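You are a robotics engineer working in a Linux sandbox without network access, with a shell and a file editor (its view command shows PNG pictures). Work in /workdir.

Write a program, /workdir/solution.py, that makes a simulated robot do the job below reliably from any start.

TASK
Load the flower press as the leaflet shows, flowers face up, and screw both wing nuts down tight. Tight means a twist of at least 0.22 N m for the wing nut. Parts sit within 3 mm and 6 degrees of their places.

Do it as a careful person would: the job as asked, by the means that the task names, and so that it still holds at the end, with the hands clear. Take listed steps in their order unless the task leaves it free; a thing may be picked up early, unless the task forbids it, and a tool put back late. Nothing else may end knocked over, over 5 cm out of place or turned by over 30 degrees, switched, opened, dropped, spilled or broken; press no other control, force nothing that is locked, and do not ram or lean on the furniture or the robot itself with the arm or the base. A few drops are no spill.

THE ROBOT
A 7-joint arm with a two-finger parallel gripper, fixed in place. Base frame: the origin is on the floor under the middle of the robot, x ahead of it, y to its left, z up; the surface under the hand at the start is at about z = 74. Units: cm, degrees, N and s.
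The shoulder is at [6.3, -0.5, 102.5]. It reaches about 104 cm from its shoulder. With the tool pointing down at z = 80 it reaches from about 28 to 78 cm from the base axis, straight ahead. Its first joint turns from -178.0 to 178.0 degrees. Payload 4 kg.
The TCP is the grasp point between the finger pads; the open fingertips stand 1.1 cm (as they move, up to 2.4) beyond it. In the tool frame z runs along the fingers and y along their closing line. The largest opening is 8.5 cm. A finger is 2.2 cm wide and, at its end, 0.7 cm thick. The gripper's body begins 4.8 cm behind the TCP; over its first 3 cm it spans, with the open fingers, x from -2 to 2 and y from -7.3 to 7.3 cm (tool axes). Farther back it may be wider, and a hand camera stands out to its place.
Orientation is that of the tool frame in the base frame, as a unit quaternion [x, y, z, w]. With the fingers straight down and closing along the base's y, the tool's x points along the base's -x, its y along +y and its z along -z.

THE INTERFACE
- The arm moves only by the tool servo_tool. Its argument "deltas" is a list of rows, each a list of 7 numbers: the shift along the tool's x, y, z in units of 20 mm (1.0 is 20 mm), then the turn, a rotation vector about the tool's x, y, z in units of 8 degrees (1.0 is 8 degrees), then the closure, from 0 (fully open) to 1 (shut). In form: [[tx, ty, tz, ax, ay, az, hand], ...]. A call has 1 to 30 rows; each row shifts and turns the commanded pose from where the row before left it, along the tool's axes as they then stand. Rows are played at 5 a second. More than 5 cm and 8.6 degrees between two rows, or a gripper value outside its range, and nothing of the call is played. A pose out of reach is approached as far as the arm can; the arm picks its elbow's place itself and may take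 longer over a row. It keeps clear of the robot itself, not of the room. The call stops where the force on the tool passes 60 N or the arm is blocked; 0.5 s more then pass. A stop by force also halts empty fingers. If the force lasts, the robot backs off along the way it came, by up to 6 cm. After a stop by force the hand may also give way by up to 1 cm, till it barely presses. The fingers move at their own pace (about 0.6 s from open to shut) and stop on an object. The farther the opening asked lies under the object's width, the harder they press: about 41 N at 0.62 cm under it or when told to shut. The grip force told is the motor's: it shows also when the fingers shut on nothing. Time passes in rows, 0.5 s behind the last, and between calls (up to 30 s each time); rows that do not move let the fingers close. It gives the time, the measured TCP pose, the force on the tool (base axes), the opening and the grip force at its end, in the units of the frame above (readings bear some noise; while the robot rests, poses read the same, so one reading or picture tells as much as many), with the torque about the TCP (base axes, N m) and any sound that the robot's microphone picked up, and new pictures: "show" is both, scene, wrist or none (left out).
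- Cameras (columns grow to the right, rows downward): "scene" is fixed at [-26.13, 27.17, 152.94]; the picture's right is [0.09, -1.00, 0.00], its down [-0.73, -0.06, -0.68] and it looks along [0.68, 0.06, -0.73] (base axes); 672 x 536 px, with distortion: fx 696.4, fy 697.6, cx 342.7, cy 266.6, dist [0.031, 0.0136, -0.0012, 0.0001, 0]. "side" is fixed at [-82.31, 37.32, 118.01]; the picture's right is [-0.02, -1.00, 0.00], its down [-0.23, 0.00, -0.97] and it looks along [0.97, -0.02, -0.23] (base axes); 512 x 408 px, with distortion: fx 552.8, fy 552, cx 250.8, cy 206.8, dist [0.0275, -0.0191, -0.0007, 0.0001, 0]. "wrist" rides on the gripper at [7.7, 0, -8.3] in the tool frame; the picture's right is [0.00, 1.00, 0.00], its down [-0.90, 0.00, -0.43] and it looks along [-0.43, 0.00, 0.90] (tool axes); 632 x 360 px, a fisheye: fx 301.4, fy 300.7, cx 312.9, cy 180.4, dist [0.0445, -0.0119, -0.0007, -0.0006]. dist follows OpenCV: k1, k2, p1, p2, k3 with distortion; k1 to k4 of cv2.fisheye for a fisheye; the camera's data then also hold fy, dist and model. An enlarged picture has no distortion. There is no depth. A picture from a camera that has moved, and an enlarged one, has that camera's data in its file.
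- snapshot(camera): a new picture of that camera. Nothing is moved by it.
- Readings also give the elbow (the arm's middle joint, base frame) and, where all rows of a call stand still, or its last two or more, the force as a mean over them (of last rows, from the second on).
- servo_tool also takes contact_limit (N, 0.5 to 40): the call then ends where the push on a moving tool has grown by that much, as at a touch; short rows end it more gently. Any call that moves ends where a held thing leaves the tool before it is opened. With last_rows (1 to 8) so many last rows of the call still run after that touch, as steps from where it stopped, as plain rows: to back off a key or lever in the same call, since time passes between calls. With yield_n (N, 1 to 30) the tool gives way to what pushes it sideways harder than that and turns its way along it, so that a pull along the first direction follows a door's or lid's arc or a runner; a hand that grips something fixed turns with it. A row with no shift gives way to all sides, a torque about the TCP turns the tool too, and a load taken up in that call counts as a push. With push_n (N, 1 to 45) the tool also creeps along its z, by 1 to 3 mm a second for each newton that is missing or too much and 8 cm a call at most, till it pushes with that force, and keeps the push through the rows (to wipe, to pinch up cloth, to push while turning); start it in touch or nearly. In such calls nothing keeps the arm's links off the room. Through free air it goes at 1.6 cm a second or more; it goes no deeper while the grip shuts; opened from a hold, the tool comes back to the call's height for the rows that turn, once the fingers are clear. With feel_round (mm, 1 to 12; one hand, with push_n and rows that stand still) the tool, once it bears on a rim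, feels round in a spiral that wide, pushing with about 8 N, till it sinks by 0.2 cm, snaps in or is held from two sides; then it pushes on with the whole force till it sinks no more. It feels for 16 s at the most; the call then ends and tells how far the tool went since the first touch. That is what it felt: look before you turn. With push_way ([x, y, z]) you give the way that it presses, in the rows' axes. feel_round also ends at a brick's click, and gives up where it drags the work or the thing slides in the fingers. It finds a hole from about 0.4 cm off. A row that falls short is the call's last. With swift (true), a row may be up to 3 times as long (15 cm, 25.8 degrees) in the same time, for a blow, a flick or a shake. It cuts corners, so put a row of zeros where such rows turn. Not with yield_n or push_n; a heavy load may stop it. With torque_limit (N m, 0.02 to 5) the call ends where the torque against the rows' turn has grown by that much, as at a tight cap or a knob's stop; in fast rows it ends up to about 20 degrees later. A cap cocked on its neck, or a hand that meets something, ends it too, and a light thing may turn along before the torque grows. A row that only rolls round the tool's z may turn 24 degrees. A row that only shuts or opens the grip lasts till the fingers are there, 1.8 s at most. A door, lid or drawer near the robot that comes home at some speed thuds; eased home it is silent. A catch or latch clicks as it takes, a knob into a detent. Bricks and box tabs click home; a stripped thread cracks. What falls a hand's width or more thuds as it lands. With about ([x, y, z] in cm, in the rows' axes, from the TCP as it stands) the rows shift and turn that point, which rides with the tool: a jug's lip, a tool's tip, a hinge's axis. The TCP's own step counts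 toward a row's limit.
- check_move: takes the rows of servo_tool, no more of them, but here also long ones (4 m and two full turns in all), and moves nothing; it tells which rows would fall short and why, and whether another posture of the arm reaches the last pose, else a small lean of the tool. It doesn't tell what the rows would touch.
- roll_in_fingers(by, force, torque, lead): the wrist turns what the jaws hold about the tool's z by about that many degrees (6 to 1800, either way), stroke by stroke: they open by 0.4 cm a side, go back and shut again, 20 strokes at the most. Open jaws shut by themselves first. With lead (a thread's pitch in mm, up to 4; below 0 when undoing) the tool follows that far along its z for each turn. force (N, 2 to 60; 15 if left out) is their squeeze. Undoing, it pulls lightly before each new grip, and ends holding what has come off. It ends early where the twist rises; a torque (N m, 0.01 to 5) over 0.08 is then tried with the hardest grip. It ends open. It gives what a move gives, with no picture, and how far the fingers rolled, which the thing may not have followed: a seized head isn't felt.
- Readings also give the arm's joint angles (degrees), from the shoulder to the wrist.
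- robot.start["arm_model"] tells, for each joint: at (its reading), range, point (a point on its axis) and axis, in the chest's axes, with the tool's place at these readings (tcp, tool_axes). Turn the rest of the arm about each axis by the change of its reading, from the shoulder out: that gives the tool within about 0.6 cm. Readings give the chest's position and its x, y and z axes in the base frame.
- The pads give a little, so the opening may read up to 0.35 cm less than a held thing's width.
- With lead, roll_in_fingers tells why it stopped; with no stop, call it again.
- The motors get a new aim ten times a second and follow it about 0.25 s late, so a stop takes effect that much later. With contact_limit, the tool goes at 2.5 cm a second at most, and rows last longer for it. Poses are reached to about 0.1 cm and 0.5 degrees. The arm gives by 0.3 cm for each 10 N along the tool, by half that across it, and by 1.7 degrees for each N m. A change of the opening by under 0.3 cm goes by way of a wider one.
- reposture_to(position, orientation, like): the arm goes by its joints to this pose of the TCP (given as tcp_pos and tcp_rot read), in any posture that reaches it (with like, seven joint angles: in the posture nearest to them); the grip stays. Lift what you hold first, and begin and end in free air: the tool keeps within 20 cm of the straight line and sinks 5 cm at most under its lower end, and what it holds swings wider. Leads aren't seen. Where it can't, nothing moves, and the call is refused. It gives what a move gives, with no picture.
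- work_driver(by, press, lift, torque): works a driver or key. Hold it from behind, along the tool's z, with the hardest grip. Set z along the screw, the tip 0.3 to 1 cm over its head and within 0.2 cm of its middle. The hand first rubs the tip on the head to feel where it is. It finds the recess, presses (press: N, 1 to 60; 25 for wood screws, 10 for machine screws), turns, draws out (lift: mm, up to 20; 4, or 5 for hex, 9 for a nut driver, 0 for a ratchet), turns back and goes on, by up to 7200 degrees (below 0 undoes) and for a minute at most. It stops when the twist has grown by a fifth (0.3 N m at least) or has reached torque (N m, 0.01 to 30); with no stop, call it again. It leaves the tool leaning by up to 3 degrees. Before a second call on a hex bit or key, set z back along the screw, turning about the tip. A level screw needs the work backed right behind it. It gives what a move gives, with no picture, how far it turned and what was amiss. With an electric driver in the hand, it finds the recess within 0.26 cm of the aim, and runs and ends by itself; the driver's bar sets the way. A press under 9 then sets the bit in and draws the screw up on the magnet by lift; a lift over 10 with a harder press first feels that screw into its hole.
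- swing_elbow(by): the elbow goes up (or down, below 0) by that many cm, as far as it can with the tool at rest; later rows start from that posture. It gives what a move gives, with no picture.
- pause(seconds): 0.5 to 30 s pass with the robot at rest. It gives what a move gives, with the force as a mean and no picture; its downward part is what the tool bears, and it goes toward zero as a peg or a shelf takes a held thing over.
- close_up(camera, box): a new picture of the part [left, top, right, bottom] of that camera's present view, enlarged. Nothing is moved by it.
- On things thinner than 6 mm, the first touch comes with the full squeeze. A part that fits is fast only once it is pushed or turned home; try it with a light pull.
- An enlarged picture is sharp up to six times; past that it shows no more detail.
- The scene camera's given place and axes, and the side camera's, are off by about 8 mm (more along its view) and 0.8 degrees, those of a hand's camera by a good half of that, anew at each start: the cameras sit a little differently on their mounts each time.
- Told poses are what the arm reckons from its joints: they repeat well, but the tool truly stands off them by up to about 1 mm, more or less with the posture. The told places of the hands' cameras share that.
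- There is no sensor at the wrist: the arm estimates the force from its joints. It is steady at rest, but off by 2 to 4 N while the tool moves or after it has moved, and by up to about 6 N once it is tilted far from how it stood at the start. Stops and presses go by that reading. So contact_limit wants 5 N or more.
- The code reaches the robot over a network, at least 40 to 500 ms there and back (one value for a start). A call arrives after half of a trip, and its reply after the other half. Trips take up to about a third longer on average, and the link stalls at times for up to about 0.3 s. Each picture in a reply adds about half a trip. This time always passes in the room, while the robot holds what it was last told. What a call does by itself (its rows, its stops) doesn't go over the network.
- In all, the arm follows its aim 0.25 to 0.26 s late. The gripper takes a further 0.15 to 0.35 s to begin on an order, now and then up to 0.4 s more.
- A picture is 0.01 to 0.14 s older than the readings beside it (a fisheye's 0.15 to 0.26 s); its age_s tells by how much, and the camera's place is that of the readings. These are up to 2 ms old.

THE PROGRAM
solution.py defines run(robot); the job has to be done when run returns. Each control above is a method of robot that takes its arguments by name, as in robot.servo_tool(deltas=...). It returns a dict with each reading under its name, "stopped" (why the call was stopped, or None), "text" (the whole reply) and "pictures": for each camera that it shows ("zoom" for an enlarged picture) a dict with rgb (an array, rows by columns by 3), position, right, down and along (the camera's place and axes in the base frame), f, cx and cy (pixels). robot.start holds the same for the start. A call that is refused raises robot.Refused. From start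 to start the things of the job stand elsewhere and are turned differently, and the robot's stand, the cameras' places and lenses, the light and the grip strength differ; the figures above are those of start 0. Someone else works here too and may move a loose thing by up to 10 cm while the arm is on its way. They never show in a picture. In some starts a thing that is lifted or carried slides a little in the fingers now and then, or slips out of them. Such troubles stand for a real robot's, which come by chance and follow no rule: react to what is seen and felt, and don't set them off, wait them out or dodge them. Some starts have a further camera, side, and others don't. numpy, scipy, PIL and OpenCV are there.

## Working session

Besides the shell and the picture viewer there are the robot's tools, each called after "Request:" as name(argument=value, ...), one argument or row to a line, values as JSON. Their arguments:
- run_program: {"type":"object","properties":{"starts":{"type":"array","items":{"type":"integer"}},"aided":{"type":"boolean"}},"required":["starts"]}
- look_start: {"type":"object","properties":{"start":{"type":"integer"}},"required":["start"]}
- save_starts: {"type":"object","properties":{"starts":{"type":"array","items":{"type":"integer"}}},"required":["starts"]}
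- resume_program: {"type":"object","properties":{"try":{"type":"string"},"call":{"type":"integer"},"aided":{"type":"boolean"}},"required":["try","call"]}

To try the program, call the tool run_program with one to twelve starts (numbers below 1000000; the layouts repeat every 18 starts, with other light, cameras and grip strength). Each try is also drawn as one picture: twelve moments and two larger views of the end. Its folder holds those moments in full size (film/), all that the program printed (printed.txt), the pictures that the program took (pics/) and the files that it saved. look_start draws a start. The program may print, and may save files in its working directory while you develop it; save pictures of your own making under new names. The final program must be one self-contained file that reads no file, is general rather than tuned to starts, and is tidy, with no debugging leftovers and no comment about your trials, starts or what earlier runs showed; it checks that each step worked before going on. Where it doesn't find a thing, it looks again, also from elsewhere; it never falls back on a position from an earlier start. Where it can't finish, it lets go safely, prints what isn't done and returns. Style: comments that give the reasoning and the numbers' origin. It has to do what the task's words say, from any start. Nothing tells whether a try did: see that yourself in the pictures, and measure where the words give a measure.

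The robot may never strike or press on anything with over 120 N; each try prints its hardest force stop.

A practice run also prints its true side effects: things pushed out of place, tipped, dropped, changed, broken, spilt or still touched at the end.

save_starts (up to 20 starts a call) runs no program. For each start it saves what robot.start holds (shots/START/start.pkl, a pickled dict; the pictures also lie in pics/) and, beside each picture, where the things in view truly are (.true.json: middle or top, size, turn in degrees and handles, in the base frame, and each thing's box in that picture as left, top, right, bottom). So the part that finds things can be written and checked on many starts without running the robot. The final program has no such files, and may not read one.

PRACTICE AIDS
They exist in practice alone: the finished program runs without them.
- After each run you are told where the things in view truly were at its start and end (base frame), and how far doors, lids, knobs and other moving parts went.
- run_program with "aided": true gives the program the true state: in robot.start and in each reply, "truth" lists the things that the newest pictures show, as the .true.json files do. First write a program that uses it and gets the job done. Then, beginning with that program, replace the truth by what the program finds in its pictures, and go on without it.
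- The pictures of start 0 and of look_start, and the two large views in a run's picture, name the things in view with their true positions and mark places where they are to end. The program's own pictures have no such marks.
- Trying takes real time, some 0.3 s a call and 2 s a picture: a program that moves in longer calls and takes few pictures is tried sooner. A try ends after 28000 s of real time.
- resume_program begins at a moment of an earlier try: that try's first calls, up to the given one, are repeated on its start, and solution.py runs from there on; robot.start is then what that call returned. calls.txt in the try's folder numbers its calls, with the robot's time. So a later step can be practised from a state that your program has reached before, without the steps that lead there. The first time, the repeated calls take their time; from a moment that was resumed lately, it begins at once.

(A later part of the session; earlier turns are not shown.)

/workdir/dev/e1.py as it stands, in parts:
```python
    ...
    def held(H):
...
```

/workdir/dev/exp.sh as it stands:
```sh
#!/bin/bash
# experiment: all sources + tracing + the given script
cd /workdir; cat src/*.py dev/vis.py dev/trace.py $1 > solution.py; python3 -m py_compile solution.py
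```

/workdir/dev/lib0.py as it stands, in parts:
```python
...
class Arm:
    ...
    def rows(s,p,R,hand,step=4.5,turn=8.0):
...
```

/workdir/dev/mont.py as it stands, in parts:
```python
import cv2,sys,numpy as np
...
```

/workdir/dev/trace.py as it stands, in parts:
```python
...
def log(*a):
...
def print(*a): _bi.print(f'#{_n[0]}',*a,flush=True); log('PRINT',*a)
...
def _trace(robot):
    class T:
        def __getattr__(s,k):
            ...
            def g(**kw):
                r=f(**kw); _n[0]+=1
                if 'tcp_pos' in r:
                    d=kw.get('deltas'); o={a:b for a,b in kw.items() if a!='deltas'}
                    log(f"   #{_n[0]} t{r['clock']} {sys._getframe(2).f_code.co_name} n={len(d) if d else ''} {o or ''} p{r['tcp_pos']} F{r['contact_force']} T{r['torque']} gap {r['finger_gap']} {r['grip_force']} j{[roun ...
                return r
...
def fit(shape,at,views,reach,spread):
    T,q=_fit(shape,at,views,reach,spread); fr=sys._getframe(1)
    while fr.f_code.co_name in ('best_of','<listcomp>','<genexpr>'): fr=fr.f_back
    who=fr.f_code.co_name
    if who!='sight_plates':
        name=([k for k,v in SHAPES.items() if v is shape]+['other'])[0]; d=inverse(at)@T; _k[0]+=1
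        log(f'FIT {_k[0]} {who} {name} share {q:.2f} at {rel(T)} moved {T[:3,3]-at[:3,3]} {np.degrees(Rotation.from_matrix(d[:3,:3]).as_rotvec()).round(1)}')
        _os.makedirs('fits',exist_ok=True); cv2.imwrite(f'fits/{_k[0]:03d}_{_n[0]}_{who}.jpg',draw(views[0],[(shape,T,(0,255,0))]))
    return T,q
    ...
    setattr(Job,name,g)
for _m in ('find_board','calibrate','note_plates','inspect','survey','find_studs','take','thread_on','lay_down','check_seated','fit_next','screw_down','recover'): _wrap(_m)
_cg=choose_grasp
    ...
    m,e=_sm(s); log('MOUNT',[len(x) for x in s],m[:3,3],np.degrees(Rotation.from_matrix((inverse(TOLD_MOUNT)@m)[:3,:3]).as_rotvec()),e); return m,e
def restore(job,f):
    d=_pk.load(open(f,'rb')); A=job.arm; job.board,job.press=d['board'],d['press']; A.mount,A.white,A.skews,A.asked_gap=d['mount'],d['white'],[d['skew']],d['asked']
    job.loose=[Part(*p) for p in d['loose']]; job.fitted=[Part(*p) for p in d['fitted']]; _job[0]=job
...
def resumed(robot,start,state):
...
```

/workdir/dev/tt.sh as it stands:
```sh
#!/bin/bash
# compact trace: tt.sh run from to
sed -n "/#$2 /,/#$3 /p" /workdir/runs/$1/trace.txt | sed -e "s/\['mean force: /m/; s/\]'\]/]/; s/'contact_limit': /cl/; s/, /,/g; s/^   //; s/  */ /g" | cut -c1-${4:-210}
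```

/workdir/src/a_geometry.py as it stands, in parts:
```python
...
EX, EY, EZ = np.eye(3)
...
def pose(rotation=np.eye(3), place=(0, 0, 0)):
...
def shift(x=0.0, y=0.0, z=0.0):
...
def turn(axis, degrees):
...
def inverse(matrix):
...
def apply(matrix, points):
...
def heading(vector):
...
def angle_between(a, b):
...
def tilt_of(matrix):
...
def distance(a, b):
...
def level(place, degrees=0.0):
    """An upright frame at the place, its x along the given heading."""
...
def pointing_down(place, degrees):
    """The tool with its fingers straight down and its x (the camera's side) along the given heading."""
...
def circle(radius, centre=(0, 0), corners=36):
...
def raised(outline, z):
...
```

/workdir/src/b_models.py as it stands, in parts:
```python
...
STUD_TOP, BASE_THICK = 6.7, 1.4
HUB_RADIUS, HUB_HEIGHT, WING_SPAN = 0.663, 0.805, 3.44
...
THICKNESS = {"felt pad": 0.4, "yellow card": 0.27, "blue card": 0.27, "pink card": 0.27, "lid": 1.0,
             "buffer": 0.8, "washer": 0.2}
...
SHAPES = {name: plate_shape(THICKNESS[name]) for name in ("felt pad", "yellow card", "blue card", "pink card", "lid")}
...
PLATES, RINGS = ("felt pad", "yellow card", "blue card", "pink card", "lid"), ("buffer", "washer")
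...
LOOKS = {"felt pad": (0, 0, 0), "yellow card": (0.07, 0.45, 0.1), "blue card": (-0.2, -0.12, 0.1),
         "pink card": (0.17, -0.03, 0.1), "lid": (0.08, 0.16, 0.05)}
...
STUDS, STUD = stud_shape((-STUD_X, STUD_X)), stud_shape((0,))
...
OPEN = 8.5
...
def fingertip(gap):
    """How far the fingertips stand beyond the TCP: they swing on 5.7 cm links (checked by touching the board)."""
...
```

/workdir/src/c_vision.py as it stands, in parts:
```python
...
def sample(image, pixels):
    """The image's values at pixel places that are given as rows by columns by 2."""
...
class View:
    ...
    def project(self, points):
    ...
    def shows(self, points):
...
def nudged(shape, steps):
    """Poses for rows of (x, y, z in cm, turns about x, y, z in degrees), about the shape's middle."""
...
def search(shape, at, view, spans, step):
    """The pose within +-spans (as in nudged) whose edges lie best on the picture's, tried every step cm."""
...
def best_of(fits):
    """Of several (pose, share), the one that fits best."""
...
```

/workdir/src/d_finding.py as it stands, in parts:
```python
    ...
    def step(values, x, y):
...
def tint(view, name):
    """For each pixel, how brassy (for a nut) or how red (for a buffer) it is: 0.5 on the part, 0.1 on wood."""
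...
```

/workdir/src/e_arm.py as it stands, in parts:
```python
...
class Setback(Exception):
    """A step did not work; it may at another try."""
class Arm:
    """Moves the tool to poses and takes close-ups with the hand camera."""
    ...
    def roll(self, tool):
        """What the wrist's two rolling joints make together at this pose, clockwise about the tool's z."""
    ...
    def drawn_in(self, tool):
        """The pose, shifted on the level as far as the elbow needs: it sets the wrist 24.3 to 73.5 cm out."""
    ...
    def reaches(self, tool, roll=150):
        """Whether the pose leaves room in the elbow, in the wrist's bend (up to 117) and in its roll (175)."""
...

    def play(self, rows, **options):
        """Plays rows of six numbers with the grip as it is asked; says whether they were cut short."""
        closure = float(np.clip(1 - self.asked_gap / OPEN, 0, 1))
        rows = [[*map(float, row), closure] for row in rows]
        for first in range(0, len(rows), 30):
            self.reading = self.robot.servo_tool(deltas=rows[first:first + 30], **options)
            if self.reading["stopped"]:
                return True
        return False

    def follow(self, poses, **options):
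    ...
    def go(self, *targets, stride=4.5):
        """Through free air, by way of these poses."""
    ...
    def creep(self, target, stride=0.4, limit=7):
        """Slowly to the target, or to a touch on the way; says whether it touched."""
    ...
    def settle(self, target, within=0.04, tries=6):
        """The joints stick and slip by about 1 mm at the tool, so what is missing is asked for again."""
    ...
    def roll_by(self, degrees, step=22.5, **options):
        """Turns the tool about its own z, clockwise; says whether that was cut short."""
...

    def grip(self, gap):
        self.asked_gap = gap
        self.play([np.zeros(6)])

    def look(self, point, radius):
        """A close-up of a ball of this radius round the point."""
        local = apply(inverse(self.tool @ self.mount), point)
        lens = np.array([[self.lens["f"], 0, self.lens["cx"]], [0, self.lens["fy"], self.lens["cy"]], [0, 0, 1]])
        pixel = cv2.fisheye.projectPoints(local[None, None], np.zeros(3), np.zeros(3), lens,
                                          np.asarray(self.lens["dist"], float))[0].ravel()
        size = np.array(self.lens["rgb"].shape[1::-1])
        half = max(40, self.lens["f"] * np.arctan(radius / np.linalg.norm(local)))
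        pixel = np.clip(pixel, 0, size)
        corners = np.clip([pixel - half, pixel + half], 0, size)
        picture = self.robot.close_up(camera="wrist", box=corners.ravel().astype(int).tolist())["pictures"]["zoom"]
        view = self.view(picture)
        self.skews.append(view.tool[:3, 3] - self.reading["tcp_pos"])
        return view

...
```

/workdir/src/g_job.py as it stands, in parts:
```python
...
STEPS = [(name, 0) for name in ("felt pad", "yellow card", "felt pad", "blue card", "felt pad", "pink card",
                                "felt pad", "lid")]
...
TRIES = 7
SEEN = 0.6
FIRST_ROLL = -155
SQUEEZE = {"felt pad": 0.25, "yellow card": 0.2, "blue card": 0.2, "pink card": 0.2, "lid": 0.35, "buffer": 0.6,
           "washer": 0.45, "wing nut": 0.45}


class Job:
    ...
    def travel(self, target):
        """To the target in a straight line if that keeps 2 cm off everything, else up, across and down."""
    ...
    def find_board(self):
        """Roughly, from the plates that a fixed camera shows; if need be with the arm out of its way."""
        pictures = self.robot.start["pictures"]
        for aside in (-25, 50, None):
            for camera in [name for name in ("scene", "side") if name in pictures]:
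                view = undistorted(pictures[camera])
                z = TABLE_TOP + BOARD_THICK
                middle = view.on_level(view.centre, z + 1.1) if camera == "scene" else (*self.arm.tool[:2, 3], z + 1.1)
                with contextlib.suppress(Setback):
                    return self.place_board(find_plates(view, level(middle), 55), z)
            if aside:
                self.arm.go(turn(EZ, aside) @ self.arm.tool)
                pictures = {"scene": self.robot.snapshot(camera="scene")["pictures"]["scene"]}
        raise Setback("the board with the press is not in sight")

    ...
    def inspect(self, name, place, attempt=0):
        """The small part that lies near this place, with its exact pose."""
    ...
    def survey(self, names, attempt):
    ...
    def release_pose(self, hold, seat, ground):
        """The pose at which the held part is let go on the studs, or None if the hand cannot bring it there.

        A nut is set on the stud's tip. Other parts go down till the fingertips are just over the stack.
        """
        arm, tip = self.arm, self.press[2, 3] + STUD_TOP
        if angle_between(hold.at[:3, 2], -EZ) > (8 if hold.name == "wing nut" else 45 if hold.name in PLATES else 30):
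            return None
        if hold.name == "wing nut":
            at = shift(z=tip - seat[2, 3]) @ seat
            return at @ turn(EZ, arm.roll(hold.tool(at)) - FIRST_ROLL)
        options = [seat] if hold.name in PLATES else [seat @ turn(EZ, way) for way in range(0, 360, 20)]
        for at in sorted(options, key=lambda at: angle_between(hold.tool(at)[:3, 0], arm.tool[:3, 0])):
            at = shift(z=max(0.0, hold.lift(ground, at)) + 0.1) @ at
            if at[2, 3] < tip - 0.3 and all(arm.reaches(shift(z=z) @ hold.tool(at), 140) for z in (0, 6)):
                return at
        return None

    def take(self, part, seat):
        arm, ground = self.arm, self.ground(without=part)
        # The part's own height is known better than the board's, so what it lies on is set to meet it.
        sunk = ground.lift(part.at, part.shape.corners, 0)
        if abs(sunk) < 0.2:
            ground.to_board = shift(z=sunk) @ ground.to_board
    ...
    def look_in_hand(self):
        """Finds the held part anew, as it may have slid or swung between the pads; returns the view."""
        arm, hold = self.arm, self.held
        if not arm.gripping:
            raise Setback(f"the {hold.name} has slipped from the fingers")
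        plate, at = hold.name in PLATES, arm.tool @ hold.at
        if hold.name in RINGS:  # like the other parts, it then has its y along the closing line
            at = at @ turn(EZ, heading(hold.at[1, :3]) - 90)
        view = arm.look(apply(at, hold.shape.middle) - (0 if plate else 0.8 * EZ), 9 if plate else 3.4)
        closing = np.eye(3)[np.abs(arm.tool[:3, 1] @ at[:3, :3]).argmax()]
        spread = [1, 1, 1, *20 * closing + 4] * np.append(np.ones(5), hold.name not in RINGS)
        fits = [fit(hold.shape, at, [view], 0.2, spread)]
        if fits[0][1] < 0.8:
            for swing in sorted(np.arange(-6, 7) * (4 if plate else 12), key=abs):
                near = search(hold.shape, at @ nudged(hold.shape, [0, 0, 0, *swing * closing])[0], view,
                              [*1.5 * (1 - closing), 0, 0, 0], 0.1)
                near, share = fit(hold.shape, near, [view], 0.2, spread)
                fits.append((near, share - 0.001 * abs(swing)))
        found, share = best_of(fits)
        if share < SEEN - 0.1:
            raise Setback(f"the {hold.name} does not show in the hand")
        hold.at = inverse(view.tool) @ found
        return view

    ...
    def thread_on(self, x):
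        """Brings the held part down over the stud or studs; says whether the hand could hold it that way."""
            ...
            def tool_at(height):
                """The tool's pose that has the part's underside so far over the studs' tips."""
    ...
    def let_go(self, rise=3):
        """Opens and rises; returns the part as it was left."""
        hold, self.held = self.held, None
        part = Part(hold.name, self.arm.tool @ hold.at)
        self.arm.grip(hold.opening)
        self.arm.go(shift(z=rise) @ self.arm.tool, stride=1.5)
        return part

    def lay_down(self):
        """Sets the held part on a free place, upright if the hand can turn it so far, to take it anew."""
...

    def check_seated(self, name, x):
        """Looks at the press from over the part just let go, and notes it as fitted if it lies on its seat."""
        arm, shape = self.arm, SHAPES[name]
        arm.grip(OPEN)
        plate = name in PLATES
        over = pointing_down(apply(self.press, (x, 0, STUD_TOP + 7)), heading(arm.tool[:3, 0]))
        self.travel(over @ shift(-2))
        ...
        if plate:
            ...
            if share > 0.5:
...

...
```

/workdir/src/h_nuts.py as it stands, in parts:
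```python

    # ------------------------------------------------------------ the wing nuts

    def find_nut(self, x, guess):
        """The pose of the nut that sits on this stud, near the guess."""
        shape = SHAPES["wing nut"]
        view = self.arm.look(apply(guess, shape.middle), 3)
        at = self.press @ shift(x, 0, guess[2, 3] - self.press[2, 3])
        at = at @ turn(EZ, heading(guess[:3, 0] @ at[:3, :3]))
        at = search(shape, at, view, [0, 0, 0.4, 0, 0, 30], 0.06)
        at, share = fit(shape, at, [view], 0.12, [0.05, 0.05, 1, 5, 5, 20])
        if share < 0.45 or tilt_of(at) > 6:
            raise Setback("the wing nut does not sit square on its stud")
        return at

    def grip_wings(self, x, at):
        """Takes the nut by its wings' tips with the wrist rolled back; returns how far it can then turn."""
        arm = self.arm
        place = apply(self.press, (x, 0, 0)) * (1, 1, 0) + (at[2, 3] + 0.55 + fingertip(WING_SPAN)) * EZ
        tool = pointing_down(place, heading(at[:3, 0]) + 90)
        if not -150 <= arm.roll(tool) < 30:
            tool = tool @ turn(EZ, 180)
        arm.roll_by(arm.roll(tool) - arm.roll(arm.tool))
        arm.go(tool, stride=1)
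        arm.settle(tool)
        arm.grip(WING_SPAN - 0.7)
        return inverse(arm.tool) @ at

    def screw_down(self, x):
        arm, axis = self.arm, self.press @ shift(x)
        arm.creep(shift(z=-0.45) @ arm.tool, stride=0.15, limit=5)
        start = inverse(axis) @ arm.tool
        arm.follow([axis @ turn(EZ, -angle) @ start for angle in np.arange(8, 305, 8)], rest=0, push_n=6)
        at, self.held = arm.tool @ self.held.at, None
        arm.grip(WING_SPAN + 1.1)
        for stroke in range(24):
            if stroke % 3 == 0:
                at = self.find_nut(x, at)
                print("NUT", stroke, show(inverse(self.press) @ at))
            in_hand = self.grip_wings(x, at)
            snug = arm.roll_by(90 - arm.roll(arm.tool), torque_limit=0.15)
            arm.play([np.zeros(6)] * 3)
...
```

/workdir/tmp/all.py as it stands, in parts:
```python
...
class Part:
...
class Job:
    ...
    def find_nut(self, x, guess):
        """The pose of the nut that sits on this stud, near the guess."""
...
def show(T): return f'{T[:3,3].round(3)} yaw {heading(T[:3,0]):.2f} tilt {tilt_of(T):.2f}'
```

```bash
cd /workdir && dev/tt.sh 011_start4 114 130 170; cat > dev/e5.py <<'E'
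def _run(robot):
    job=resumed(robot,4,'010_start4/state_69'); arm=job.arm; arm.asked_gap=WING_SPAN+1.1
    job.press=job.press@shift(-0.06,-0.03,0); x=-5.9
    at=job.press@shift(x,0,5.87)@turn(EZ,-83.3)
    def T():
        arm.reading=robot.pause(seconds=.5); return arm.reading['torque'][2]
    for stroke in range(2):
        at=job.find_nut(x,at); print('NUT',stroke,show(inverse(job.press)@at))
        place = apply(job.press, (x, 0, 0)) * (1, 1, 0) + (at[2, 3] + 0.2 + fingertip(1.33)) * EZ
        tool = pointing_down(place, heading(at[:3, 0]))
        if not -150 <= arm.roll(tool) < 30: tool = tool @ turn(EZ, 180)
        arm.go(tool,stride=1); arm.settle(tool); arm.grip(0); ih=inverse(arm.tool)@at; print('closed',T(),arm.gap,arm.reading['grip_force'])
        for k in range(22):
            stop=arm.roll_by(8); t0=arm.reading['torque'][2]; txt=arm.reading['text']; t=T()
            print(8*k+8,t0,t,arm.gap,arm.reading['grip_force'],arm.reading['contact_force'],round(heading((inverse(tool)@arm.tool)[:3,0]),1),[l for l in txt.split('\n') if 'sound' in l or 'crack' in l or 'heard' in l])
            if stop or abs(t)>1.3: break
        at=arm.tool@ih@turn(EZ,30); arm.grip(WING_SPAN+1.1); print('open',T())
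        v=arm.look(apply(at,(0,0,1)),3)
        A,q=best_of(fit(SHAPES['wing nut'],search(SHAPES['wing nut'],job.press@shift(x,0,5.85)@turn(EZ,a),v,[0,0,.2,0,0,10],.05),[v],.1,[1,1,1,5,5,20]) for a in range(0,180,20))
        print('NUT',q,show(inverse(job.press)@A)); at=A
        if stop or abs(t)>.5: break
E
dev/exp.sh dev/e5.py
```

```text
#114 look r=3
FIT 7 find_nut wing nut share 0.92 at [-6.024 -0.155 5.908] yaw -82.99 tilt 0.67 moved [-0.098 -0.004 -0.119] [-0.7 0.1 -3.4]
PRINT NUT 6 [-5.967 -0.072 5.868] yaw -83.35 tilt 0.67
#115 t753.3 roll_by n=9 p[42.21,39.75,83.95] F[0.0,1.7,-1.7] T[-0.37,0.07,0.01] gap 4.52 0.0 j[-56,83,48,67,60] 
#116 t754.7 follow n=4 p[42.19,39.82,84.06] F[-1.9,1.7,-0.7] T[-0.25,-0.19,-0.02] gap 4.52 0.1 j[-56,82,47,68,60] m[-1.84,1.5,-0.77]
#117 t755.9 grip n=1 p[42.18,39.82,84.07] F[-1.6,2.0,-0.8] T[-0.27,-0.12,-0.07] gap 3.46 16.4 j[-56,82,47,68,60] m[-1.82,1.68,-0.64]
#118 t757.2 grip n=1 p[42.18,39.82,84.07] F[-1.8,1.9,-0.8] T[-0.29,-0.16,-0.07] gap 3.46 20.5 j[-56,82,47,68,60] m[-1.75,1.87,-0.72]
#119 t758.3 _run n= {'seconds': 0.5} p[42.18,39.82,84.07] F[-1.6,1.9,-0.6] T[-0.3,-0.12,-0.09] gap 3.46 21.0 j[-56,82,47,68,60] m[-1.68,1.86,-0.65]
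#120 t759.4 _run n= {'seconds': 0.5} p[42.18,39.82,84.07] F[-1.7,1.9,-0.6] T[-0.31,-0.14,-0.08] gap 3.46 20.7 j[-56,82,47,68,60] m[-1.61,1.94,-0.61]
#121 t760.6 roll_by n=3 {'torque_limit': 1.5} p[42.15,39.84,84.05] F[0.4,3.2,0.3] T[-0.52,-0.22,0.25] gap 3.46 21.1 j[-24,83,20,57,34] 
#122 t762.3 roll_by n=3 {'torque_limit': 1.5} p[42.19,39.81,84.04] F[-1.6,0.9,-1.6] T[-0.26,-0.19,-0.05] gap 1.25 20.8 j[10,84,-8,55,10] 
#123 t763.5 roll_by n=3 {'torque_limit': 1.5} p[42.07,39.88,84.06] F[-0.6,1.9,-0.4] T[-0.24,-0.11,-0.01] gap 1.33 20.8 j[43,84,-36,62,-14] 
#124 t764.9 roll_by n=3 {'torque_limit': 1.5} p[42.21,39.9,84.07] F[1.1,2.1,-1.2] T[-0.26,0.03,0.24] gap 1.29 20.9 j[62,85,-51,71,-48] 
#125 t766.0 _run n= {'seconds': 0.5} p[42.21,39.9,84.06] F[1.6,2.7,0.0] T[-0.26,-0.06,0.14] gap 1.25 20.9 j[62,85,-51,71,-48] m[1.47,2.49,-0.11]
#126 t767.0 _run n= {'seconds': 0.5} p[42.21,39.9,84.06] F[1.5,2.5,0.2] T[-0.22,-0.06,0.11] gap 1.25 20.9 j[62,85,-51,71,-48] m[1.53,2.69,0.06]
#127 t768.5 grip n=1 p[42.12,39.85,84.07] F[0.5,1.4,-2.5] T[-0.2,0.11,-0.07] gap 4.56 0.0 j[62,85,-51,71,-48] m[0.87,2.04,-1.68]
#128 t769.5 _run n= {'seconds': 0.5} p[42.12,39.86,84.09] F[0.7,1.1,-2.7] T[-0.17,0.15,-0.11] gap 4.56 0.1 j[62,85,-51,71,-48] m[0.53,1.33,-2.63]
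#129 t770.6 _run n= {'seconds': 0.5} p[42.12,39.86,84.08] F[0.5,1.0,-2.6] T[-0.17,0.12,-0.05] gap 4.56 0.0 j[62,85,-51,71,-48] m[0.55,1.18,-2.66]
PRINT -0.08 | 0.25 -0.05 -0.01 0.24 | held 0.12 open -0.08 diff 0.21 (1.25,20.9,[1.5,2.5,0.2]) False
#130 look r=3
```

Request:
resume_program(
  try="011_start4",
  call=497,
)

```text
start 4: the program ran to its end; ended at 805 s after 54 calls; force stops 0; side effects: none; picture: runs/012_start4/film.png
truly, at the start (base frame, cm): felt pad middle [17.8, 39.0, 76.2], turned -45.0 degrees; yellow flower card middle [55.3, 12.9, 76.1], turned -45.0 degrees; felt pad middle [23.5, 44.7, 76.2], turned -45.0 degrees; blue flower card middle [49.6, 7.2, 76.1], turned -45.0 degrees; felt pad middle [29.1, 50.3, 76.2], turned -45.0 degrees; pink flower card middle [61.0, 18.5, 76.1], turned -45.0 degrees; felt pad middle [34.8, 56.0, 76.2], turned -45.0 degrees; press lid middle [66.6, 24.2, 76.5], turned -45.0 degrees; rubber buffer middle [57.4, 36.6, 75.6], turned -126.0 degrees; washer middle [37.6, 31.0, 76.2], turned 135.0 degrees; rubber buffer middle [52.5, 37.5, 75.6], turned 160.0 degrees; washer middle [41.6, 27.0, 76.2], turned 135.0 degrees; wing nut middle [34.9, 40.6, 76.1], turned -51.0 degrees; wing nut middle [25.6, 27.2, 76.1], turned 89.0 degrees
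truly, at the end (base frame, cm): felt pad middle [46.4, 35.7, 78.9], turned -46.0 degrees; yellow flower card middle [46.3, 35.6, 77.1], turned -46.0 degrees; felt pad middle [46.3, 35.6, 78.2], turned -46.0 degrees; blue flower card middle [46.3, 35.6, 77.8], turned -46.0 degrees; felt pad middle [46.3, 35.7, 76.8], turned -46.0 degrees; pink flower card middle [46.3, 35.6, 78.5], turned -46.0 degrees; felt pad middle [46.4, 35.7, 77.5], turned -46.0 degrees; press lid middle [46.4, 35.6, 79.6], turned -45.0 degrees; rubber buffer middle [50.5, 31.5, 80.5], turned -118.0 degrees; washer middle [42.2, 39.9, 81.0], turned 128.0 degrees; rubber buffer middle [42.2, 39.9, 80.5], turned 157.0 degrees; washer middle [50.4, 31.5, 81.0], turned 130.0 degrees; wing nut middle [42.2, 39.9, 82.0], turned 91.0 degrees; wing nut middle [25.6, 27.1, 76.1], turned 89.0 degrees; press base middle [46.3, 35.7, 78.5], turned -46.0 degrees; press board middle [49.9, 39.2, 75.1], turned -45.0 degrees
#2 NUT 0 [-5.998 -0.012  5.878] yaw -83.35 tilt 0.59
#7 closed 0.01 1.33 20.9
#9 8 0.02 -0.03 1.33 20.8 [-0.9, 2.1, -2.4] 8.1 []
#11 16 -0.03 -0.04 1.33 21.2 [-0.9, 1.7, -1.1] 15.8 []
#13 24 0.0 -0.05 1.29 20.6 [-1.2, 1.4, -0.3] 24.1 []
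#15 32 0.0 -0.04 1.25 20.4 [-0.6, -0.1, -0.3] 32.1 []
#17 40 -0.01 -0.05 1.25 21.0 [1.1, 1.7, -1.5] 39.8 []
#19 48 -0.01 -0.01 1.22 20.9 [0.0, 1.2, -0.9] 47.8 []
#21 56 0.02 0.0 1.22 20.7 [1.0, 1.3, -0.7] 55.7 []
#23 64 0.05 0.13 1.22 20.7 [-0.9, 4.2, -0.7] 63.8 []
#25 72 0.12 0.05 1.25 21.3 [-1.1, -0.2, -0.6] 71.6 []
#27 80 0.13 0.02 1.25 20.8 [-1.0, 2.0, -1.1] 79.7 []
#29 88 0.29 0.18 1.25 20.6 [-0.7, 3.0, -0.5] 87.7 []
#31 96 0.28 0.25 1.25 20.7 [0.3, 3.0, -1.3] 95.6 []
#33 104 0.33 0.19 1.29 20.6 [-0.9, 3.9, -0.6] 103.6 []
#35 112 0.45 0.29 1.29 20.5 [0.2, 3.7, 0.0] 111.7 []
#37 120 0.41 0.38 1.29 20.9 [-1.7, 4.8, -2.6] 119.4 []
#39 128 0.54 0.34 1.33 20.3 [0.1, 3.8, -1.1] 127.3 []
#41 136 0.54 0.44 1.33 21.0 [-0.9, 2.8, -1.6] 135.3 []
#43 144 0.62 0.47 1.37 20.1 [0.6, 1.1, -1.8] 143.0 []
#45 152 0.64 0.57 1.48 20.8 [2.3, 2.4, -1.6] 151.1 []
#47 160 0.68 0.5 1.56 20.6 [1.2, 2.2, -1.1] 158.9 []
#49 168 0.71 0.52 1.63 20.5 [-0.5, 4.8, -1.5] 167.0 []
#51 176 0.83 0.62 1.75 20.9 [-1.2, -0.1, -1.8] 174.7 []
#53 open 0.07
#54 NUT 0.9011627906976745 [-5.949  0.131  5.822] yaw 135.52 tilt 0.68
#54 end cpu 1
```

```bash
cd /workdir
python3 - <<'E'
def sub(f,a,b,n=1):
    s=open(f).read(); assert s.count(a)>=1,(f,a); open(f,'w').write(s.replace(a,b,n))
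f='src/g_job.py'
s=open(f).read()
a=s.index('    def check_seated(self')
s=s[:a]+'''    def look_at_seat(self, x, radius, attempt):
        """A close-up from over the press; a later attempt has the light from another side."""
        arm = self.arm
        arm.grip(OPEN)
        way = heading(arm.tool[:3, 0]) if attempt == 0 else heading(self.press[:3, 0]) + 90 * attempt
        for way in (way, way + 90, way + 180):
            over = pointing_down(apply(self.press, (x, 0, STUD_TOP + 7)), way) @ shift(-2)
            if arm.reaches(over, 160):
                break
        self.travel(over)
        return arm.look(apply(self.press, (x, 0, STUD_TOP - 1.5)), radius)

    def check_seated(self, name, x, attempt):
        """The pose of the plate or ring, if it lies on its seat."""
        seat, plate = self.seat(x), name in PLATES
        view = self.look_at_seat(x, 9 if plate else 3, attempt)
        if plate:
            press, share = fit(STUDS, self.press, [view], 0.15, [1, 1, 0, 0, 0, 5])
            if share > 0.5:
                self.press, seat = press, press @ inverse(self.press) @ seat
        at, share = fit(SHAPES[name], seat, [view], 0.15, [1, 1, 0.3, 1, 1, 5 * plate])
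        # The part under it has the same outline, so the colour on top has to be the right one as well.
        face = at @ shift(z=THICKNESS[name])
        if plate:
            under = self.fitted[-1].name if self.fitted else "lid"  # the base is of the lid's wood
            looks = plate_looks(view, face)[1:]
            right = np.linalg.norm(looks - LOOKS[name]) < np.linalg.norm(looks - LOOKS[under])
        else:
            redness = np.median(sample(tint(view, "buffer"), view.project(apply(face, raised(circle(0.65), 0)))[None]))
            right = (redness > 0.25) == (name == "buffer")
        if share < 0.4 or distance(at, seat) > 0.3 or tilt_of(at) > 2.5 or not right:
            raise Setback(f"the {name} does not lie on its seat")
        return seat
'''
s=s.replace('''            if hold.name == "wing nut":
                return True
            # A part that misses a stud is stopped by it, or gives way in the fingers.
            before, depth = hold.at, max(-1.0, end[2, 3] - self.press[2, 3] - STUD_TOP)
            if not arm.creep(tool_at(depth), stride=0.2, limit=6):
                self.look_in_hand()
                if np.abs(apply(hold.at, hold.shape.corners)[:, 2].min() - apply(before, hold.shape.corners)[:, 2].min()) < 0.25 \\
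                        and np.linalg.norm(apply(hold.at, hold.shape.middle) - apply(before, hold.shape.middle)) < 0.3:
                    hold.at = before
                    if depth == -1.0:
                        arm.creep(hold.tool(end))
                    return True
            arm.go(shift(z=2.5) @ arm.tool, stride=1)
        raise Setback(f"the {hold.name} does not go onto the studs")
''','''            if self.start_nut(x) if hold.name == "wing nut" else self.slide_down(end):
                return True
            arm.go(shift(z=2) @ arm.tool, stride=1)
        raise Setback(f"the {hold.name} does not go onto the studs")

    def slide_down(self, end):
        """Lowers the held part over the studs' tips and on to its end pose; says whether it went on."""
        arm, hold, before = self.arm, self.held, self.held.at
        rest = max(0.0, self.press[2, 3] + STUD_TOP - 1 - end[2, 3])
        # A part that misses a stud is stopped by it, or gives way in the fingers; 1 cm down that shows.
        if arm.creep(hold.tool(shift(z=rest) @ end), stride=0.2, limit=6):
            return False
        self.look_in_hand()
        gave = apply(hold.at, hold.shape.middle) - apply(before, hold.shape.middle)
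        if np.linalg.norm(gave) > 0.35 or angle_between(hold.at[:3, 2], before[:3, 2]) > (2.5 if hold.name in PLATES else 9):
            return False
        hold.at = before
        if rest:
            arm.creep(hold.tool(end))
        return True
''')
open(f,'w').write(s)
open('src/h_nuts.py','w').write('''
    # ------------------------------------------------------------ the wing nuts

    def start_nut(self, x):
        """Presses the held nut lightly on the stud's tip and turns it as far as the wrist goes; says whether it took."""
        arm, axis = self.arm, self.press @ shift(x)

        def turn_about_stud(degrees, **options):
            start = inverse(axis) @ arm.tool
            steps = np.linspace(0, degrees, int(abs(degrees) / 8) + 2)[1:]
            return arm.follow([axis @ turn(EZ, -step) @ start for step in steps], torque_limit=STOP_TWIST, **options)

        arm.creep(shift(z=-0.45) @ arm.tool, stride=0.15, limit=5)
        jammed = turn_about_stud(-2 * FIRST_ROLL - 6, push_n=6)
        self.look_in_hand()
        # Its hole's chamfer lets it sink 0.17 cm on the tip; what is more than that the thread has drawn in.
        at = inverse(axis) @ arm.tool @ self.held.at
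        if not jammed and at[2, 3] < STUD_TOP - 0.15 and np.linalg.norm(at[:2, 3]) < 0.25 and tilt_of(at) < 7:
            return True
        turn_about_stud(FIRST_ROLL - arm.roll(arm.tool))  # off the thread again, or lifting it would lift the press
        return False

    def find_nut(self, x, view, guesses):
        """The pose of the nut that sits on this stud, near one of the guesses."""
        shape, fits = SHAPES["wing nut"], []
        for guess in guesses:
            at = level((*apply(self.press, (x, 0, 0))[:2], guess[2, 3]), heading(guess[:3, 0]))
            at = search(shape, at, view, [0, 0, 0.45, 0, 0, 20], 0.06)
            fits.append(fit(shape, at, [view], 0.15, [0.1, 0.1, 1, 5, 5, 20]))
        at, share = best_of(fits)
        if share < 0.5 or tilt_of(at) > 7:
            raise Setback("the wing nut does not sit square on its stud")
        return at

    def grip_hub(self, x, at):
        """Takes the nut by its hub with the wrist rolled back. Where the hub slips, the pads' edges drive the wings."""
        arm = self.arm
        place = (*apply(self.press, (x, 0, 0))[:2], at[2, 3] + 0.3 + fingertip(2 * HUB_RADIUS))
        tool = pointing_down(place, heading(at[:3, 0]))
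        if not -150 <= arm.roll(tool) < 30:
            tool = tool @ turn(EZ, 180)
        if distance(arm.tool, tool) > 1:
            self.travel(shift(z=2.5) @ tool)
            arm.creep(tool)
        else:
            arm.roll_by(arm.roll(tool) - arm.roll(arm.tool))
        arm.settle(tool, within=0.07)
        arm.grip(0)
        if abs(arm.gap - 2 * HUB_RADIUS) > 0.6:
            raise Setback("the fingers did not close on the wing nut's hub")

    def tighten(self, x, at, step=22.5):
        """Turns the nut down in half turns of so many degrees a row till it is tight; returns its pose."""
        arm, seat = self.arm, self.seat(x)[2, 3]
        arm.grip(CLEAR_OF_WINGS)
        for _ in range(26):  # 0.9 cm of a 1 mm thread take 18 half turns
            self.grip_hub(x, at)
            in_hand = inverse(arm.tool) @ at
            # While the nut is high it may not have taken yet, so it is pressed on.
            press = {"push_n": 6} if at[2, 3] > self.press[2, 3] + STUD_TOP - 0.25 else {}
            stopped = arm.roll_by(90 - arm.roll(arm.tool), step, torque_limit=STOP_TWIST, **press)
            # The torque reading drifts by 0.2 N m with the posture, but what it falls by on opening is the nut's.
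            twist = arm.twist()
            arm.grip(CLEAR_OF_WINGS)
            twist -= arm.twist()
            at = arm.tool @ in_hand
            at = self.find_nut(x, arm.look(apply(at, (0, 0, 0.8)), 3), [at, at @ turn(EZ, 35)])
            if twist > TIGHT + 0.05 and at[2, 3] > seat + 0.3:
                self.back_off(x, at)
            if twist > TIGHT + 0.05:
                arm.go(shift(z=4) @ arm.tool)
                return at
        raise Setback("the wing nut does not get tight")

    def back_off(self, x, at):
        """Undoes a nut that binds before it is down, so that it can be started anew."""
        arm = self.arm
        for _ in range(int((self.press[2, 3] + STUD_TOP - at[2, 3]) / 0.05) + 2):
            at = at @ turn(EZ, 180)
            arm.roll_by(90 - arm.roll(arm.tool))
            arm.grip(0)
            arm.roll_by(-180)
            arm.grip(CLEAR_OF_WINGS)
        raise Setback("the wing nut binds on its stud")

    # ------------------------------------------------------------ the whole

    def make_fast(self, attempt, at=None):
        """Notes the next part as fitted if it is on its seat; a nut that is on its stud is screwed down first."""
        name, x = STEPS[len(self.fitted)]
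        if name == "wing nut":
            if at is None:
                guesses = [self.seat(x) @ shift(z=0.4) @ turn(EZ, way) for way in range(0, 180, 30)]
                at = self.find_nut(x, self.look_at_seat(x, 3, attempt), guesses)
            at = self.tighten(x, at)
        else:
            at = self.check_seated(name, x, attempt)
        self.fitted.append(Part(name, at))

    def fit_next(self):
        name, x = STEPS[len(self.fitted)]
        parts = [part for part in self.loose if part.name == name]
        if not parts:
            raise Setback(f"no {name} is in sight")
        part = min(parts, key=lambda part: np.linalg.norm(part.middle - self.seat(x)[:3, 3]) + tilt_of(part.at))
        for _ in range(4):
            self.take(part, self.seat(x))
            if self.thread_on(x):
                return self.make_fast(0, self.let_go(0 if name == "wing nut" else 3).at)
            part = self.lay_down()
            if name not in PLATES:
                self.arm.grip(OPEN)
                part = self.inspect(name, part.middle)
            self.loose.append(part)
        raise Setback(f"the {name} cannot be held as it goes on")

    def free_hand(self):
        """Sets down what the fingers hold, if anything, and rises clear."""
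        arm = self.arm
        if self.held and arm.gripping:
            arm.go(arm.drawn_in(shift(z=2) @ arm.tool), stride=1)
            with contextlib.suppress(Setback):
                self.look_in_hand()
            self.lay_down()
        self.held = None
        arm.grip(min(max(arm.asked_gap, arm.gap + 1.1), OPEN))
        arm.go(arm.drawn_in(arm.tool @ shift(z=-3)), stride=1.5)

    def try_again(self, attempt):
        """After a setback the part may be on its seat after all. If not, it is looked for, later with all the rest."""
        self.free_hand()
        with contextlib.suppress(Setback):
            return self.make_fast(attempt)
        self.free_hand()
        names = [name for name, _ in STEPS[len(self.fitted):]]
        self.survey(names[:1] if attempt < 2 else sorted(set(names)), attempt - 1)
        self.fit_next()

    def load(self):
        self.find_board()
        insist(self.prepare, 3)
        while len(self.fitted) < len(STEPS):
            insist(lambda attempt: self.try_again(attempt) if attempt else self.fit_next(), TRIES)


def insist(step, tries):
    """Calls step(attempt) till it works."""
    for attempt in range(tries):
        try:
            return step(attempt)
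        except Setback as trouble:
            if attempt == tries - 1:
                raise
            print(f"Trying again: {trouble}.")


def run(robot):
    job = Job(robot)
    try:
        job.load()
        print("The press is loaded and both wing nuts are tight.")
    except Setback as trouble:
        print(f"Stopped: {trouble}. Not done: {', '.join(name for name, _ in STEPS[len(job.fitted):])}.")
    with contextlib.suppress(Setback):
        job.free_hand()
''')
sub(f,'FIRST_ROLL = -155\n','FIRST_ROLL = -155\nTIGHT, STOP_TWIST = 0.22, 0.45\nCLEAR_OF_WINGS = WING_SPAN + 1.1\n')
sub(f,'''        self.arm.grip(hold.opening)
        self.arm.go(shift(z=rise) @ self.arm.tool, stride=1.5)
''','''        self.arm.grip(hold.opening)
        if rise:
            self.arm.go(shift(z=rise) @ self.arm.tool, stride=1.5)
''')
f='src/e_arm.py'
sub(f,'''    def grip(self, gap):''','''    def twist(self):
        """The torque about the upright that the arm reads at rest."""
        self.play(self.STILL)
        return self.reading["torque"][2]

    def grip(self, gap):''')
sub(f,'''            self.reading = self.robot.servo_tool(deltas=rows[first:first + 30], **options)
''','''            self.reading = self.ask("servo_tool", deltas=rows[first:first + 30], **options)
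''')
sub(f,'''    def play(self''','''    def ask(self, control, **arguments):
        try:
            return getattr(self.robot, control)(**arguments)
        except self.robot.Refused as refusal:
            raise Setback(f"the robot refused a call ({refusal})") from refusal

    def play(self''')
sub(f,'self.robot.close_up(camera="wrist", box=corners.ravel().astype(int).tolist())','self.ask("close_up", camera="wrist", box=corners.ravel().astype(int).tolist())')
sub('src/g_job.py','self.robot.snapshot(camera="scene")','self.arm.ask("snapshot", camera="scene")')
f='dev/trace.py'
sub(f,"'screw_down','recover')","'start_nut','tighten','try_again','slide_down','back_off')")
sub(f,"sys._getframe(2).f_code.co_name} n=","sys._getframe(3).f_code.co_name} n=")
sub(f,'def restore(','''_pl=plate_looks
def plate_looks(v,f):
    r=_pl(v,f)
    if sys._getframe(1).f_code.co_name=='check_seated': log('LOOKS',r)
    return r
_tw=Arm.twist
def _t(self):
    r=_tw(self); log('TWIST',r,self.gap); return r
Arm.twist=_t
def restore(''')
sub(f,"    if who!='sight_plates':","    if who!='sight_plates' and not (who=='look_in_hand' and 'swing' in fr.f_locals and q<.6) and not (who=='inspect' and len(views)>1 and q<.5):")
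E
sed -i 's/            stopped = arm.roll_by(90 - arm.roll(arm.tool), step/            arm.roll_by(90 - arm.roll(arm.tool), step/' src/h_nuts.py
cat > dev/e4.py <<'E'
def _run(robot):
    job=resumed(robot,4,'010_start4/state_69'); arm=job.arm
    for k in range(2): job.fit_next()
    job.free_hand()
E
dev/exp.sh dev/e4.py
```

```text
(no output)
```

Request:
resume_program(
  try="010_start4",
  call=333,
)

```text
start 4: the program crashed; ended at 554 s after 17 calls; force stops 0; side effects: washer is still touched; wing nut is still touched; picture: runs/013_start4/film.png
truly, at the start (base frame, cm): felt pad middle [17.8, 39.0, 76.2], turned -45.0 degrees; yellow flower card middle [55.3, 12.9, 76.1], turned -45.0 degrees; felt pad middle [23.5, 44.7, 76.2], turned -45.0 degrees; blue flower card middle [49.6, 7.2, 76.1], turned -45.0 degrees; felt pad middle [29.1, 50.3, 76.2], turned -45.0 degrees; pink flower card middle [61.0, 18.5, 76.1], turned -45.0 degrees; felt pad middle [34.8, 56.0, 76.2], turned -45.0 degrees; press lid middle [66.6, 24.2, 76.5], turned -45.0 degrees; rubber buffer middle [57.4, 36.6, 75.6], turned -126.0 degrees; washer middle [37.6, 31.0, 76.2], turned 135.0 degrees; rubber buffer middle [52.5, 37.5, 75.6], turned 160.0 degrees; washer middle [41.6, 27.0, 76.2], turned 135.0 degrees; wing nut middle [34.9, 40.6, 76.1], turned -51.0 degrees; wing nut middle [25.6, 27.2, 76.1], turned 89.0 degrees
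truly, at the end (base frame, cm): felt pad middle [46.4, 35.7, 78.9], turned -46.0 degrees; yellow flower card middle [46.3, 35.7, 77.2], turned -46.0 degrees; felt pad middle [46.3, 35.7, 78.2], turned -46.0 degrees; blue flower card middle [46.3, 35.7, 77.8], turned -46.0 degrees; felt pad middle [46.3, 35.7, 76.8], turned -46.0 degrees; pink flower card middle [46.3, 35.7, 78.5], turned -46.0 degrees; felt pad middle [46.4, 35.8, 77.5], turned -46.0 degrees; press lid middle [46.4, 35.7, 79.6], turned -45.0 degrees; rubber buffer middle [50.5, 31.5, 80.5], turned -118.0 degrees; washer middle [42.3, 40.0, 80.9], turned 126.0 degrees; rubber buffer middle [42.3, 40.0, 80.4], turned 154.0 degrees; washer middle [50.5, 31.6, 81.0], turned 130.0 degrees; wing nut middle [42.3, 40.0, 82.5], turned -78.0 degrees; wing nut middle [25.6, 27.2, 76.1], turned 89.0 degrees; press base middle [46.3, 35.7, 78.6], turned -46.0 degrees; press board middle [49.9, 39.2, 75.1], turned -45.0 degrees
#17 end cpu 2
Traceback (most recent call last):
  File "solution.py", line 1707, in run
    try: _run(_trace(robot))
         ~~~~^^^^^^^^^^^^^^^
  File "solution.py", line 1717, in _run
    for k in range(2): job.fit_next()
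                       ~~~~~~~~~~~~^^
  File "solution.py", line 1683, in g
    try: return f(self,*a,**k)
                ~^^^^^^^^^^^^^
  File "solution.py", line 1559, in fit_next
    if self.thread_on(x):
       ~~~~~~~~~~~~~~^^^
  File "solution.py", line 1683, in g
    try: return f(self,*a,**k)
                ~^^^^^^^^^^^^^
  File "solution.py", line 1357, in thread_on
    if self.start_nut(x) if hold.name == "wing nut" else self.slide_down(end):
       ~~~~~~~~~~~~~~^^^
  File "solution.py", line 1683, in g
    try: return f(self,*a,**k)
                ~^^^^^^^^^^^^^
  File "solution.py", line 1466, in start_nut
    self.look_in_hand()
    ~~~~~~~~~~~~~~~~~^^
  File "solution.py", line 1312, in look_in_hand
    raise Setback(f"the {hold.name} does not show in the hand")
<run_path>.Setback: the wing nut does not show in the hand
```

```bash
cd /workdir && dev/tt.sh 013_start4 9 18 200 | head -30; ls runs/013_start4/fits runs/013_start4/pics | tr '\n' ' '; python3 dev/mont.py tmp/m.png 3 500 runs/013_start4/fits/*hand*
```

```text
#9 t536.8 follow n=30 p[41.51,39.87,86.68] F[-2.0,1.9,-0.3] T[-0.38,-0.17,0.04] gap 1.33 9.3 j[7,83,-5,57,123] 
#10 t539.0 follow n=8 p[42.55,39.79,86.72] F[-1.6,1.0,-1.1] T[-0.37,-0.16,0.06] gap 1.33 9.3 j[-4,81,3,58,153] m[-1.69,1.01,-1.17]
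#11 look r=3.4
FIT 2 look_in_hand wing nut share 0.90 at [-5.712 0.171 8.939] yaw -112.44 tilt 1.49 moved [0.007 0.038 0.06 ] [ 1.3 0.8 -0.1]
FIT 3 sight_stud other share 0.89 at [-5.946 0.023 0.04 ] yaw 0.36 tilt 0.00 moved [0.02 0.002 0. ] [ 0. 0. -0.]
#12 t540.9 follow n=5 p[42.35,39.79,84.89] F[-1.3,1.7,0.4] T[-0.33,-0.16,0.13] gap 1.33 9.0 j[-3,83,0,55,156] m[-1.59,2.34,0.39]
#13 t542.1 settle n=3 p[42.34,39.83,84.77] F[-1.0,1.4,-0.3] T[-0.3,-0.14,0.15] gap 1.33 9.4 j[-3,83,1,55,155] m[-0.96,1.21,-0.17]
>> start_nut -5.9 cpu 2
#14 t544.4 follow n=8 {cl5} p[42.34,39.82,84.29] F[-1.7,0.0,-1.4] T[-0.07,-0.19,0.23] gap 1.33 8.9 j[-3,83,1,55,155] m[-1.54,0.1,-1.08]
#15 t551.0 follow n=30 {'torque_limit': 0.45,'push_n': 6} p[42.28,39.96,83.48] F[-2.4,-2.8,4.5] T[0.06,-0.01,0.21] gap 1.22 7.4 j[50,84,-40,64,-49] 
#16 t554.0 follow n=12 {'torque_limit': 0.45,'push_n': 6} p[42.33,39.97,83.49] F[-1.9,0.0,6.0] T[-0.4,0.09,0.13] gap 1.22 7.1 j[62,84,-51,72,-111] m[-1.81,-0.11,5.51]
#17 look r=3.4
FIT 4 look_in_hand wing nut share 0.35 at [-5.544 -0.566 6.648] yaw -56.59 tilt 6.34 moved [-0.135 -0.772 0.948] [ 1.9 -6.1 -0.6]
!! start_nut: the wing nut does not show in the hand
!! thread_on: the wing nut does not show in the hand
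!! fit_next: the wing nut does not show in the hand
Traceback (most recent call last):
 File "solution.py",line 1707,in run
 try: _run(_trace(robot))
 ~~~~^^^^^^^^^^^^^^^
 File "solution.py",line 1717,in _run
 for k in range(2): job.fit_next()
 ~~~~~~~~~~~~^^
 File "solution.py",line 1683,in g
 try: return f(self,*a,**k)
 ~^^^^^^^^^^^^^
 File "solution.py",line 1559,in fit_next
 if self.thread_on(x):
 ~~~~~~~~~~~~~~^^^
 File "solution.py",line 1683,in g
runs/013_start4/fits: 001_4_take.jpg 002_11_look_in_hand.jpg 003_11_sight_stud.jpg 004_17_look_in_hand.jpg  runs/013_start4/pics: 373_zoom.json 373_zoom.png 377_zoom.json 377_zoom.png 385_zoom.json 385_zoom.png 391_zoom.json 391_zoom.png 
```

View /workdir/tmp/m.png

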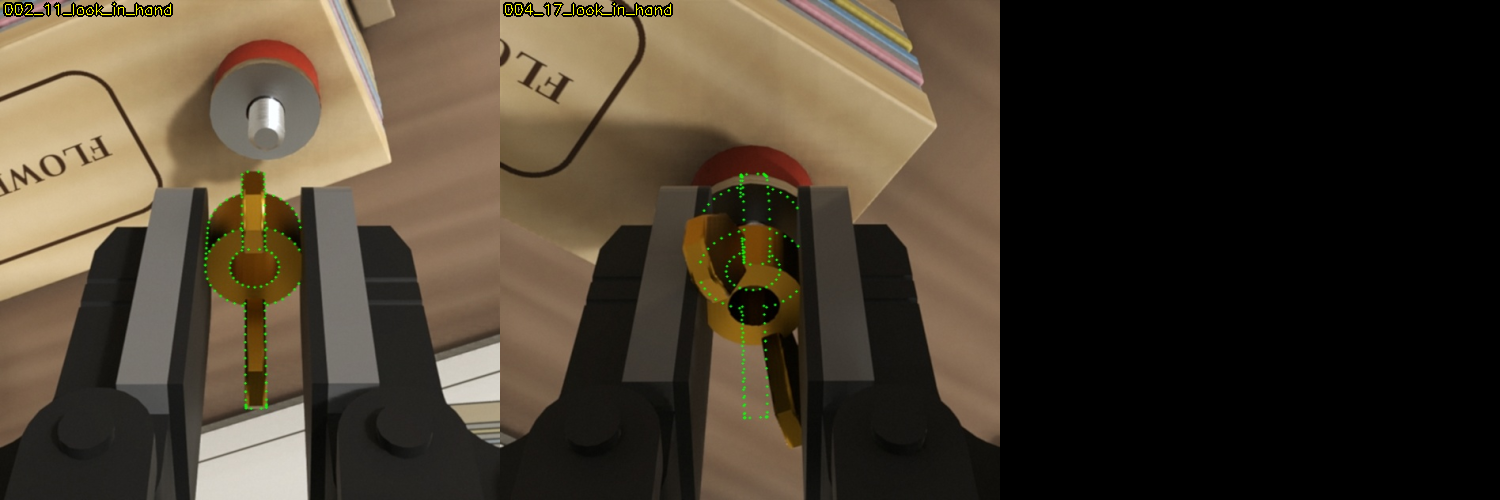

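```bash
cd /workdir && python3 - <<'E'
def sub(f,a,b,n=1):
    s=open(f).read(); assert s.count(a)>=1,(f,a); open(f,'w').write(s.replace(a,b,n))
f='src/h_nuts.py'
sub(f,'''        jammed = turn_about_stud(-2 * FIRST_ROLL - 6, push_n=6)
        self.look_in_hand()
        # Its hole's chamfer lets it sink 0.17 cm on the tip; what is more than that the thread has drawn in.
        at = inverse(axis) @ arm.tool @ self.held.at
        if not jammed and at[2, 3] < STUD_TOP - 0.15 and np.linalg.norm(at[:2, 3]) < 0.25 and tilt_of(at) < 7:
            return True
''','''        if not turn_about_stud(-2 * FIRST_ROLL - 6, push_n=5):
            with contextlib.suppress(Setback):
                guess = level(apply(axis, (0, 0, STUD_TOP - 0.3)), heading((arm.tool @ self.held.at)[:3, 0]))
                at = self.find_nut(x, arm.look(guess[:3, 3] + 0.8 * EZ, 3), [guess, guess @ turn(EZ, 30)])
                if at[2, 3] < axis[2, 3] + STUD_TOP - 0.12:  # the stud's tip is in its hole
                    self.held.at = inverse(arm.tool) @ at
                    return True
''')
sub(f,'''        if share < 0.5 or tilt_of(at) > 7:''','''        if share < 0.5 or tilt_of(at) > 7 or np.linalg.norm((at - self.seat(x))[:2, 3]) > 0.3:''')
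sub(f,'{"push_n": 6}','{"push_n": 5}')
f='src/g_job.py'
sub(f,'"wing nut": 0.45}','"wing nut": 1.3}')
sub(f,'''            for swing in sorted(np.arange(-6, 7) * (4 if plate else 12), key=abs):
                near = search(hold.shape, at @ nudged(hold.shape, [0, 0, 0, *swing * closing])[0], view,
                              [*1.5 * (1 - closing), 0, 0, 0], 0.1)
                near, share = fit(hold.shape, near, [view], 0.2, spread)
                fits.append((near, share - 0.001 * abs(swing)))
''','''            swings = [closing * step * (4 if plate else 12) for step in range(-6, 7)]
            for swing in swings + [EZ * spin for spin in (-30, -15, 15, 30) if hold.name == "wing nut"]:
                near = search(hold.shape, at @ nudged(hold.shape, [0, 0, 0, *swing])[0], view,
                              [*1.5 * (1 - closing), 0, 0, 0], 0.1)
                near, share = fit(hold.shape, near, [view], 0.2, spread)
                # A washer swung by 70 degrees has the same outline again, so the smaller swing is preferred.
                fits.append((near, share - 0.002 * angle_between(near[:3, 2], at[:3, 2])))
''')
E
dev/exp.sh dev/e4.py
```

```text
(no output)
```

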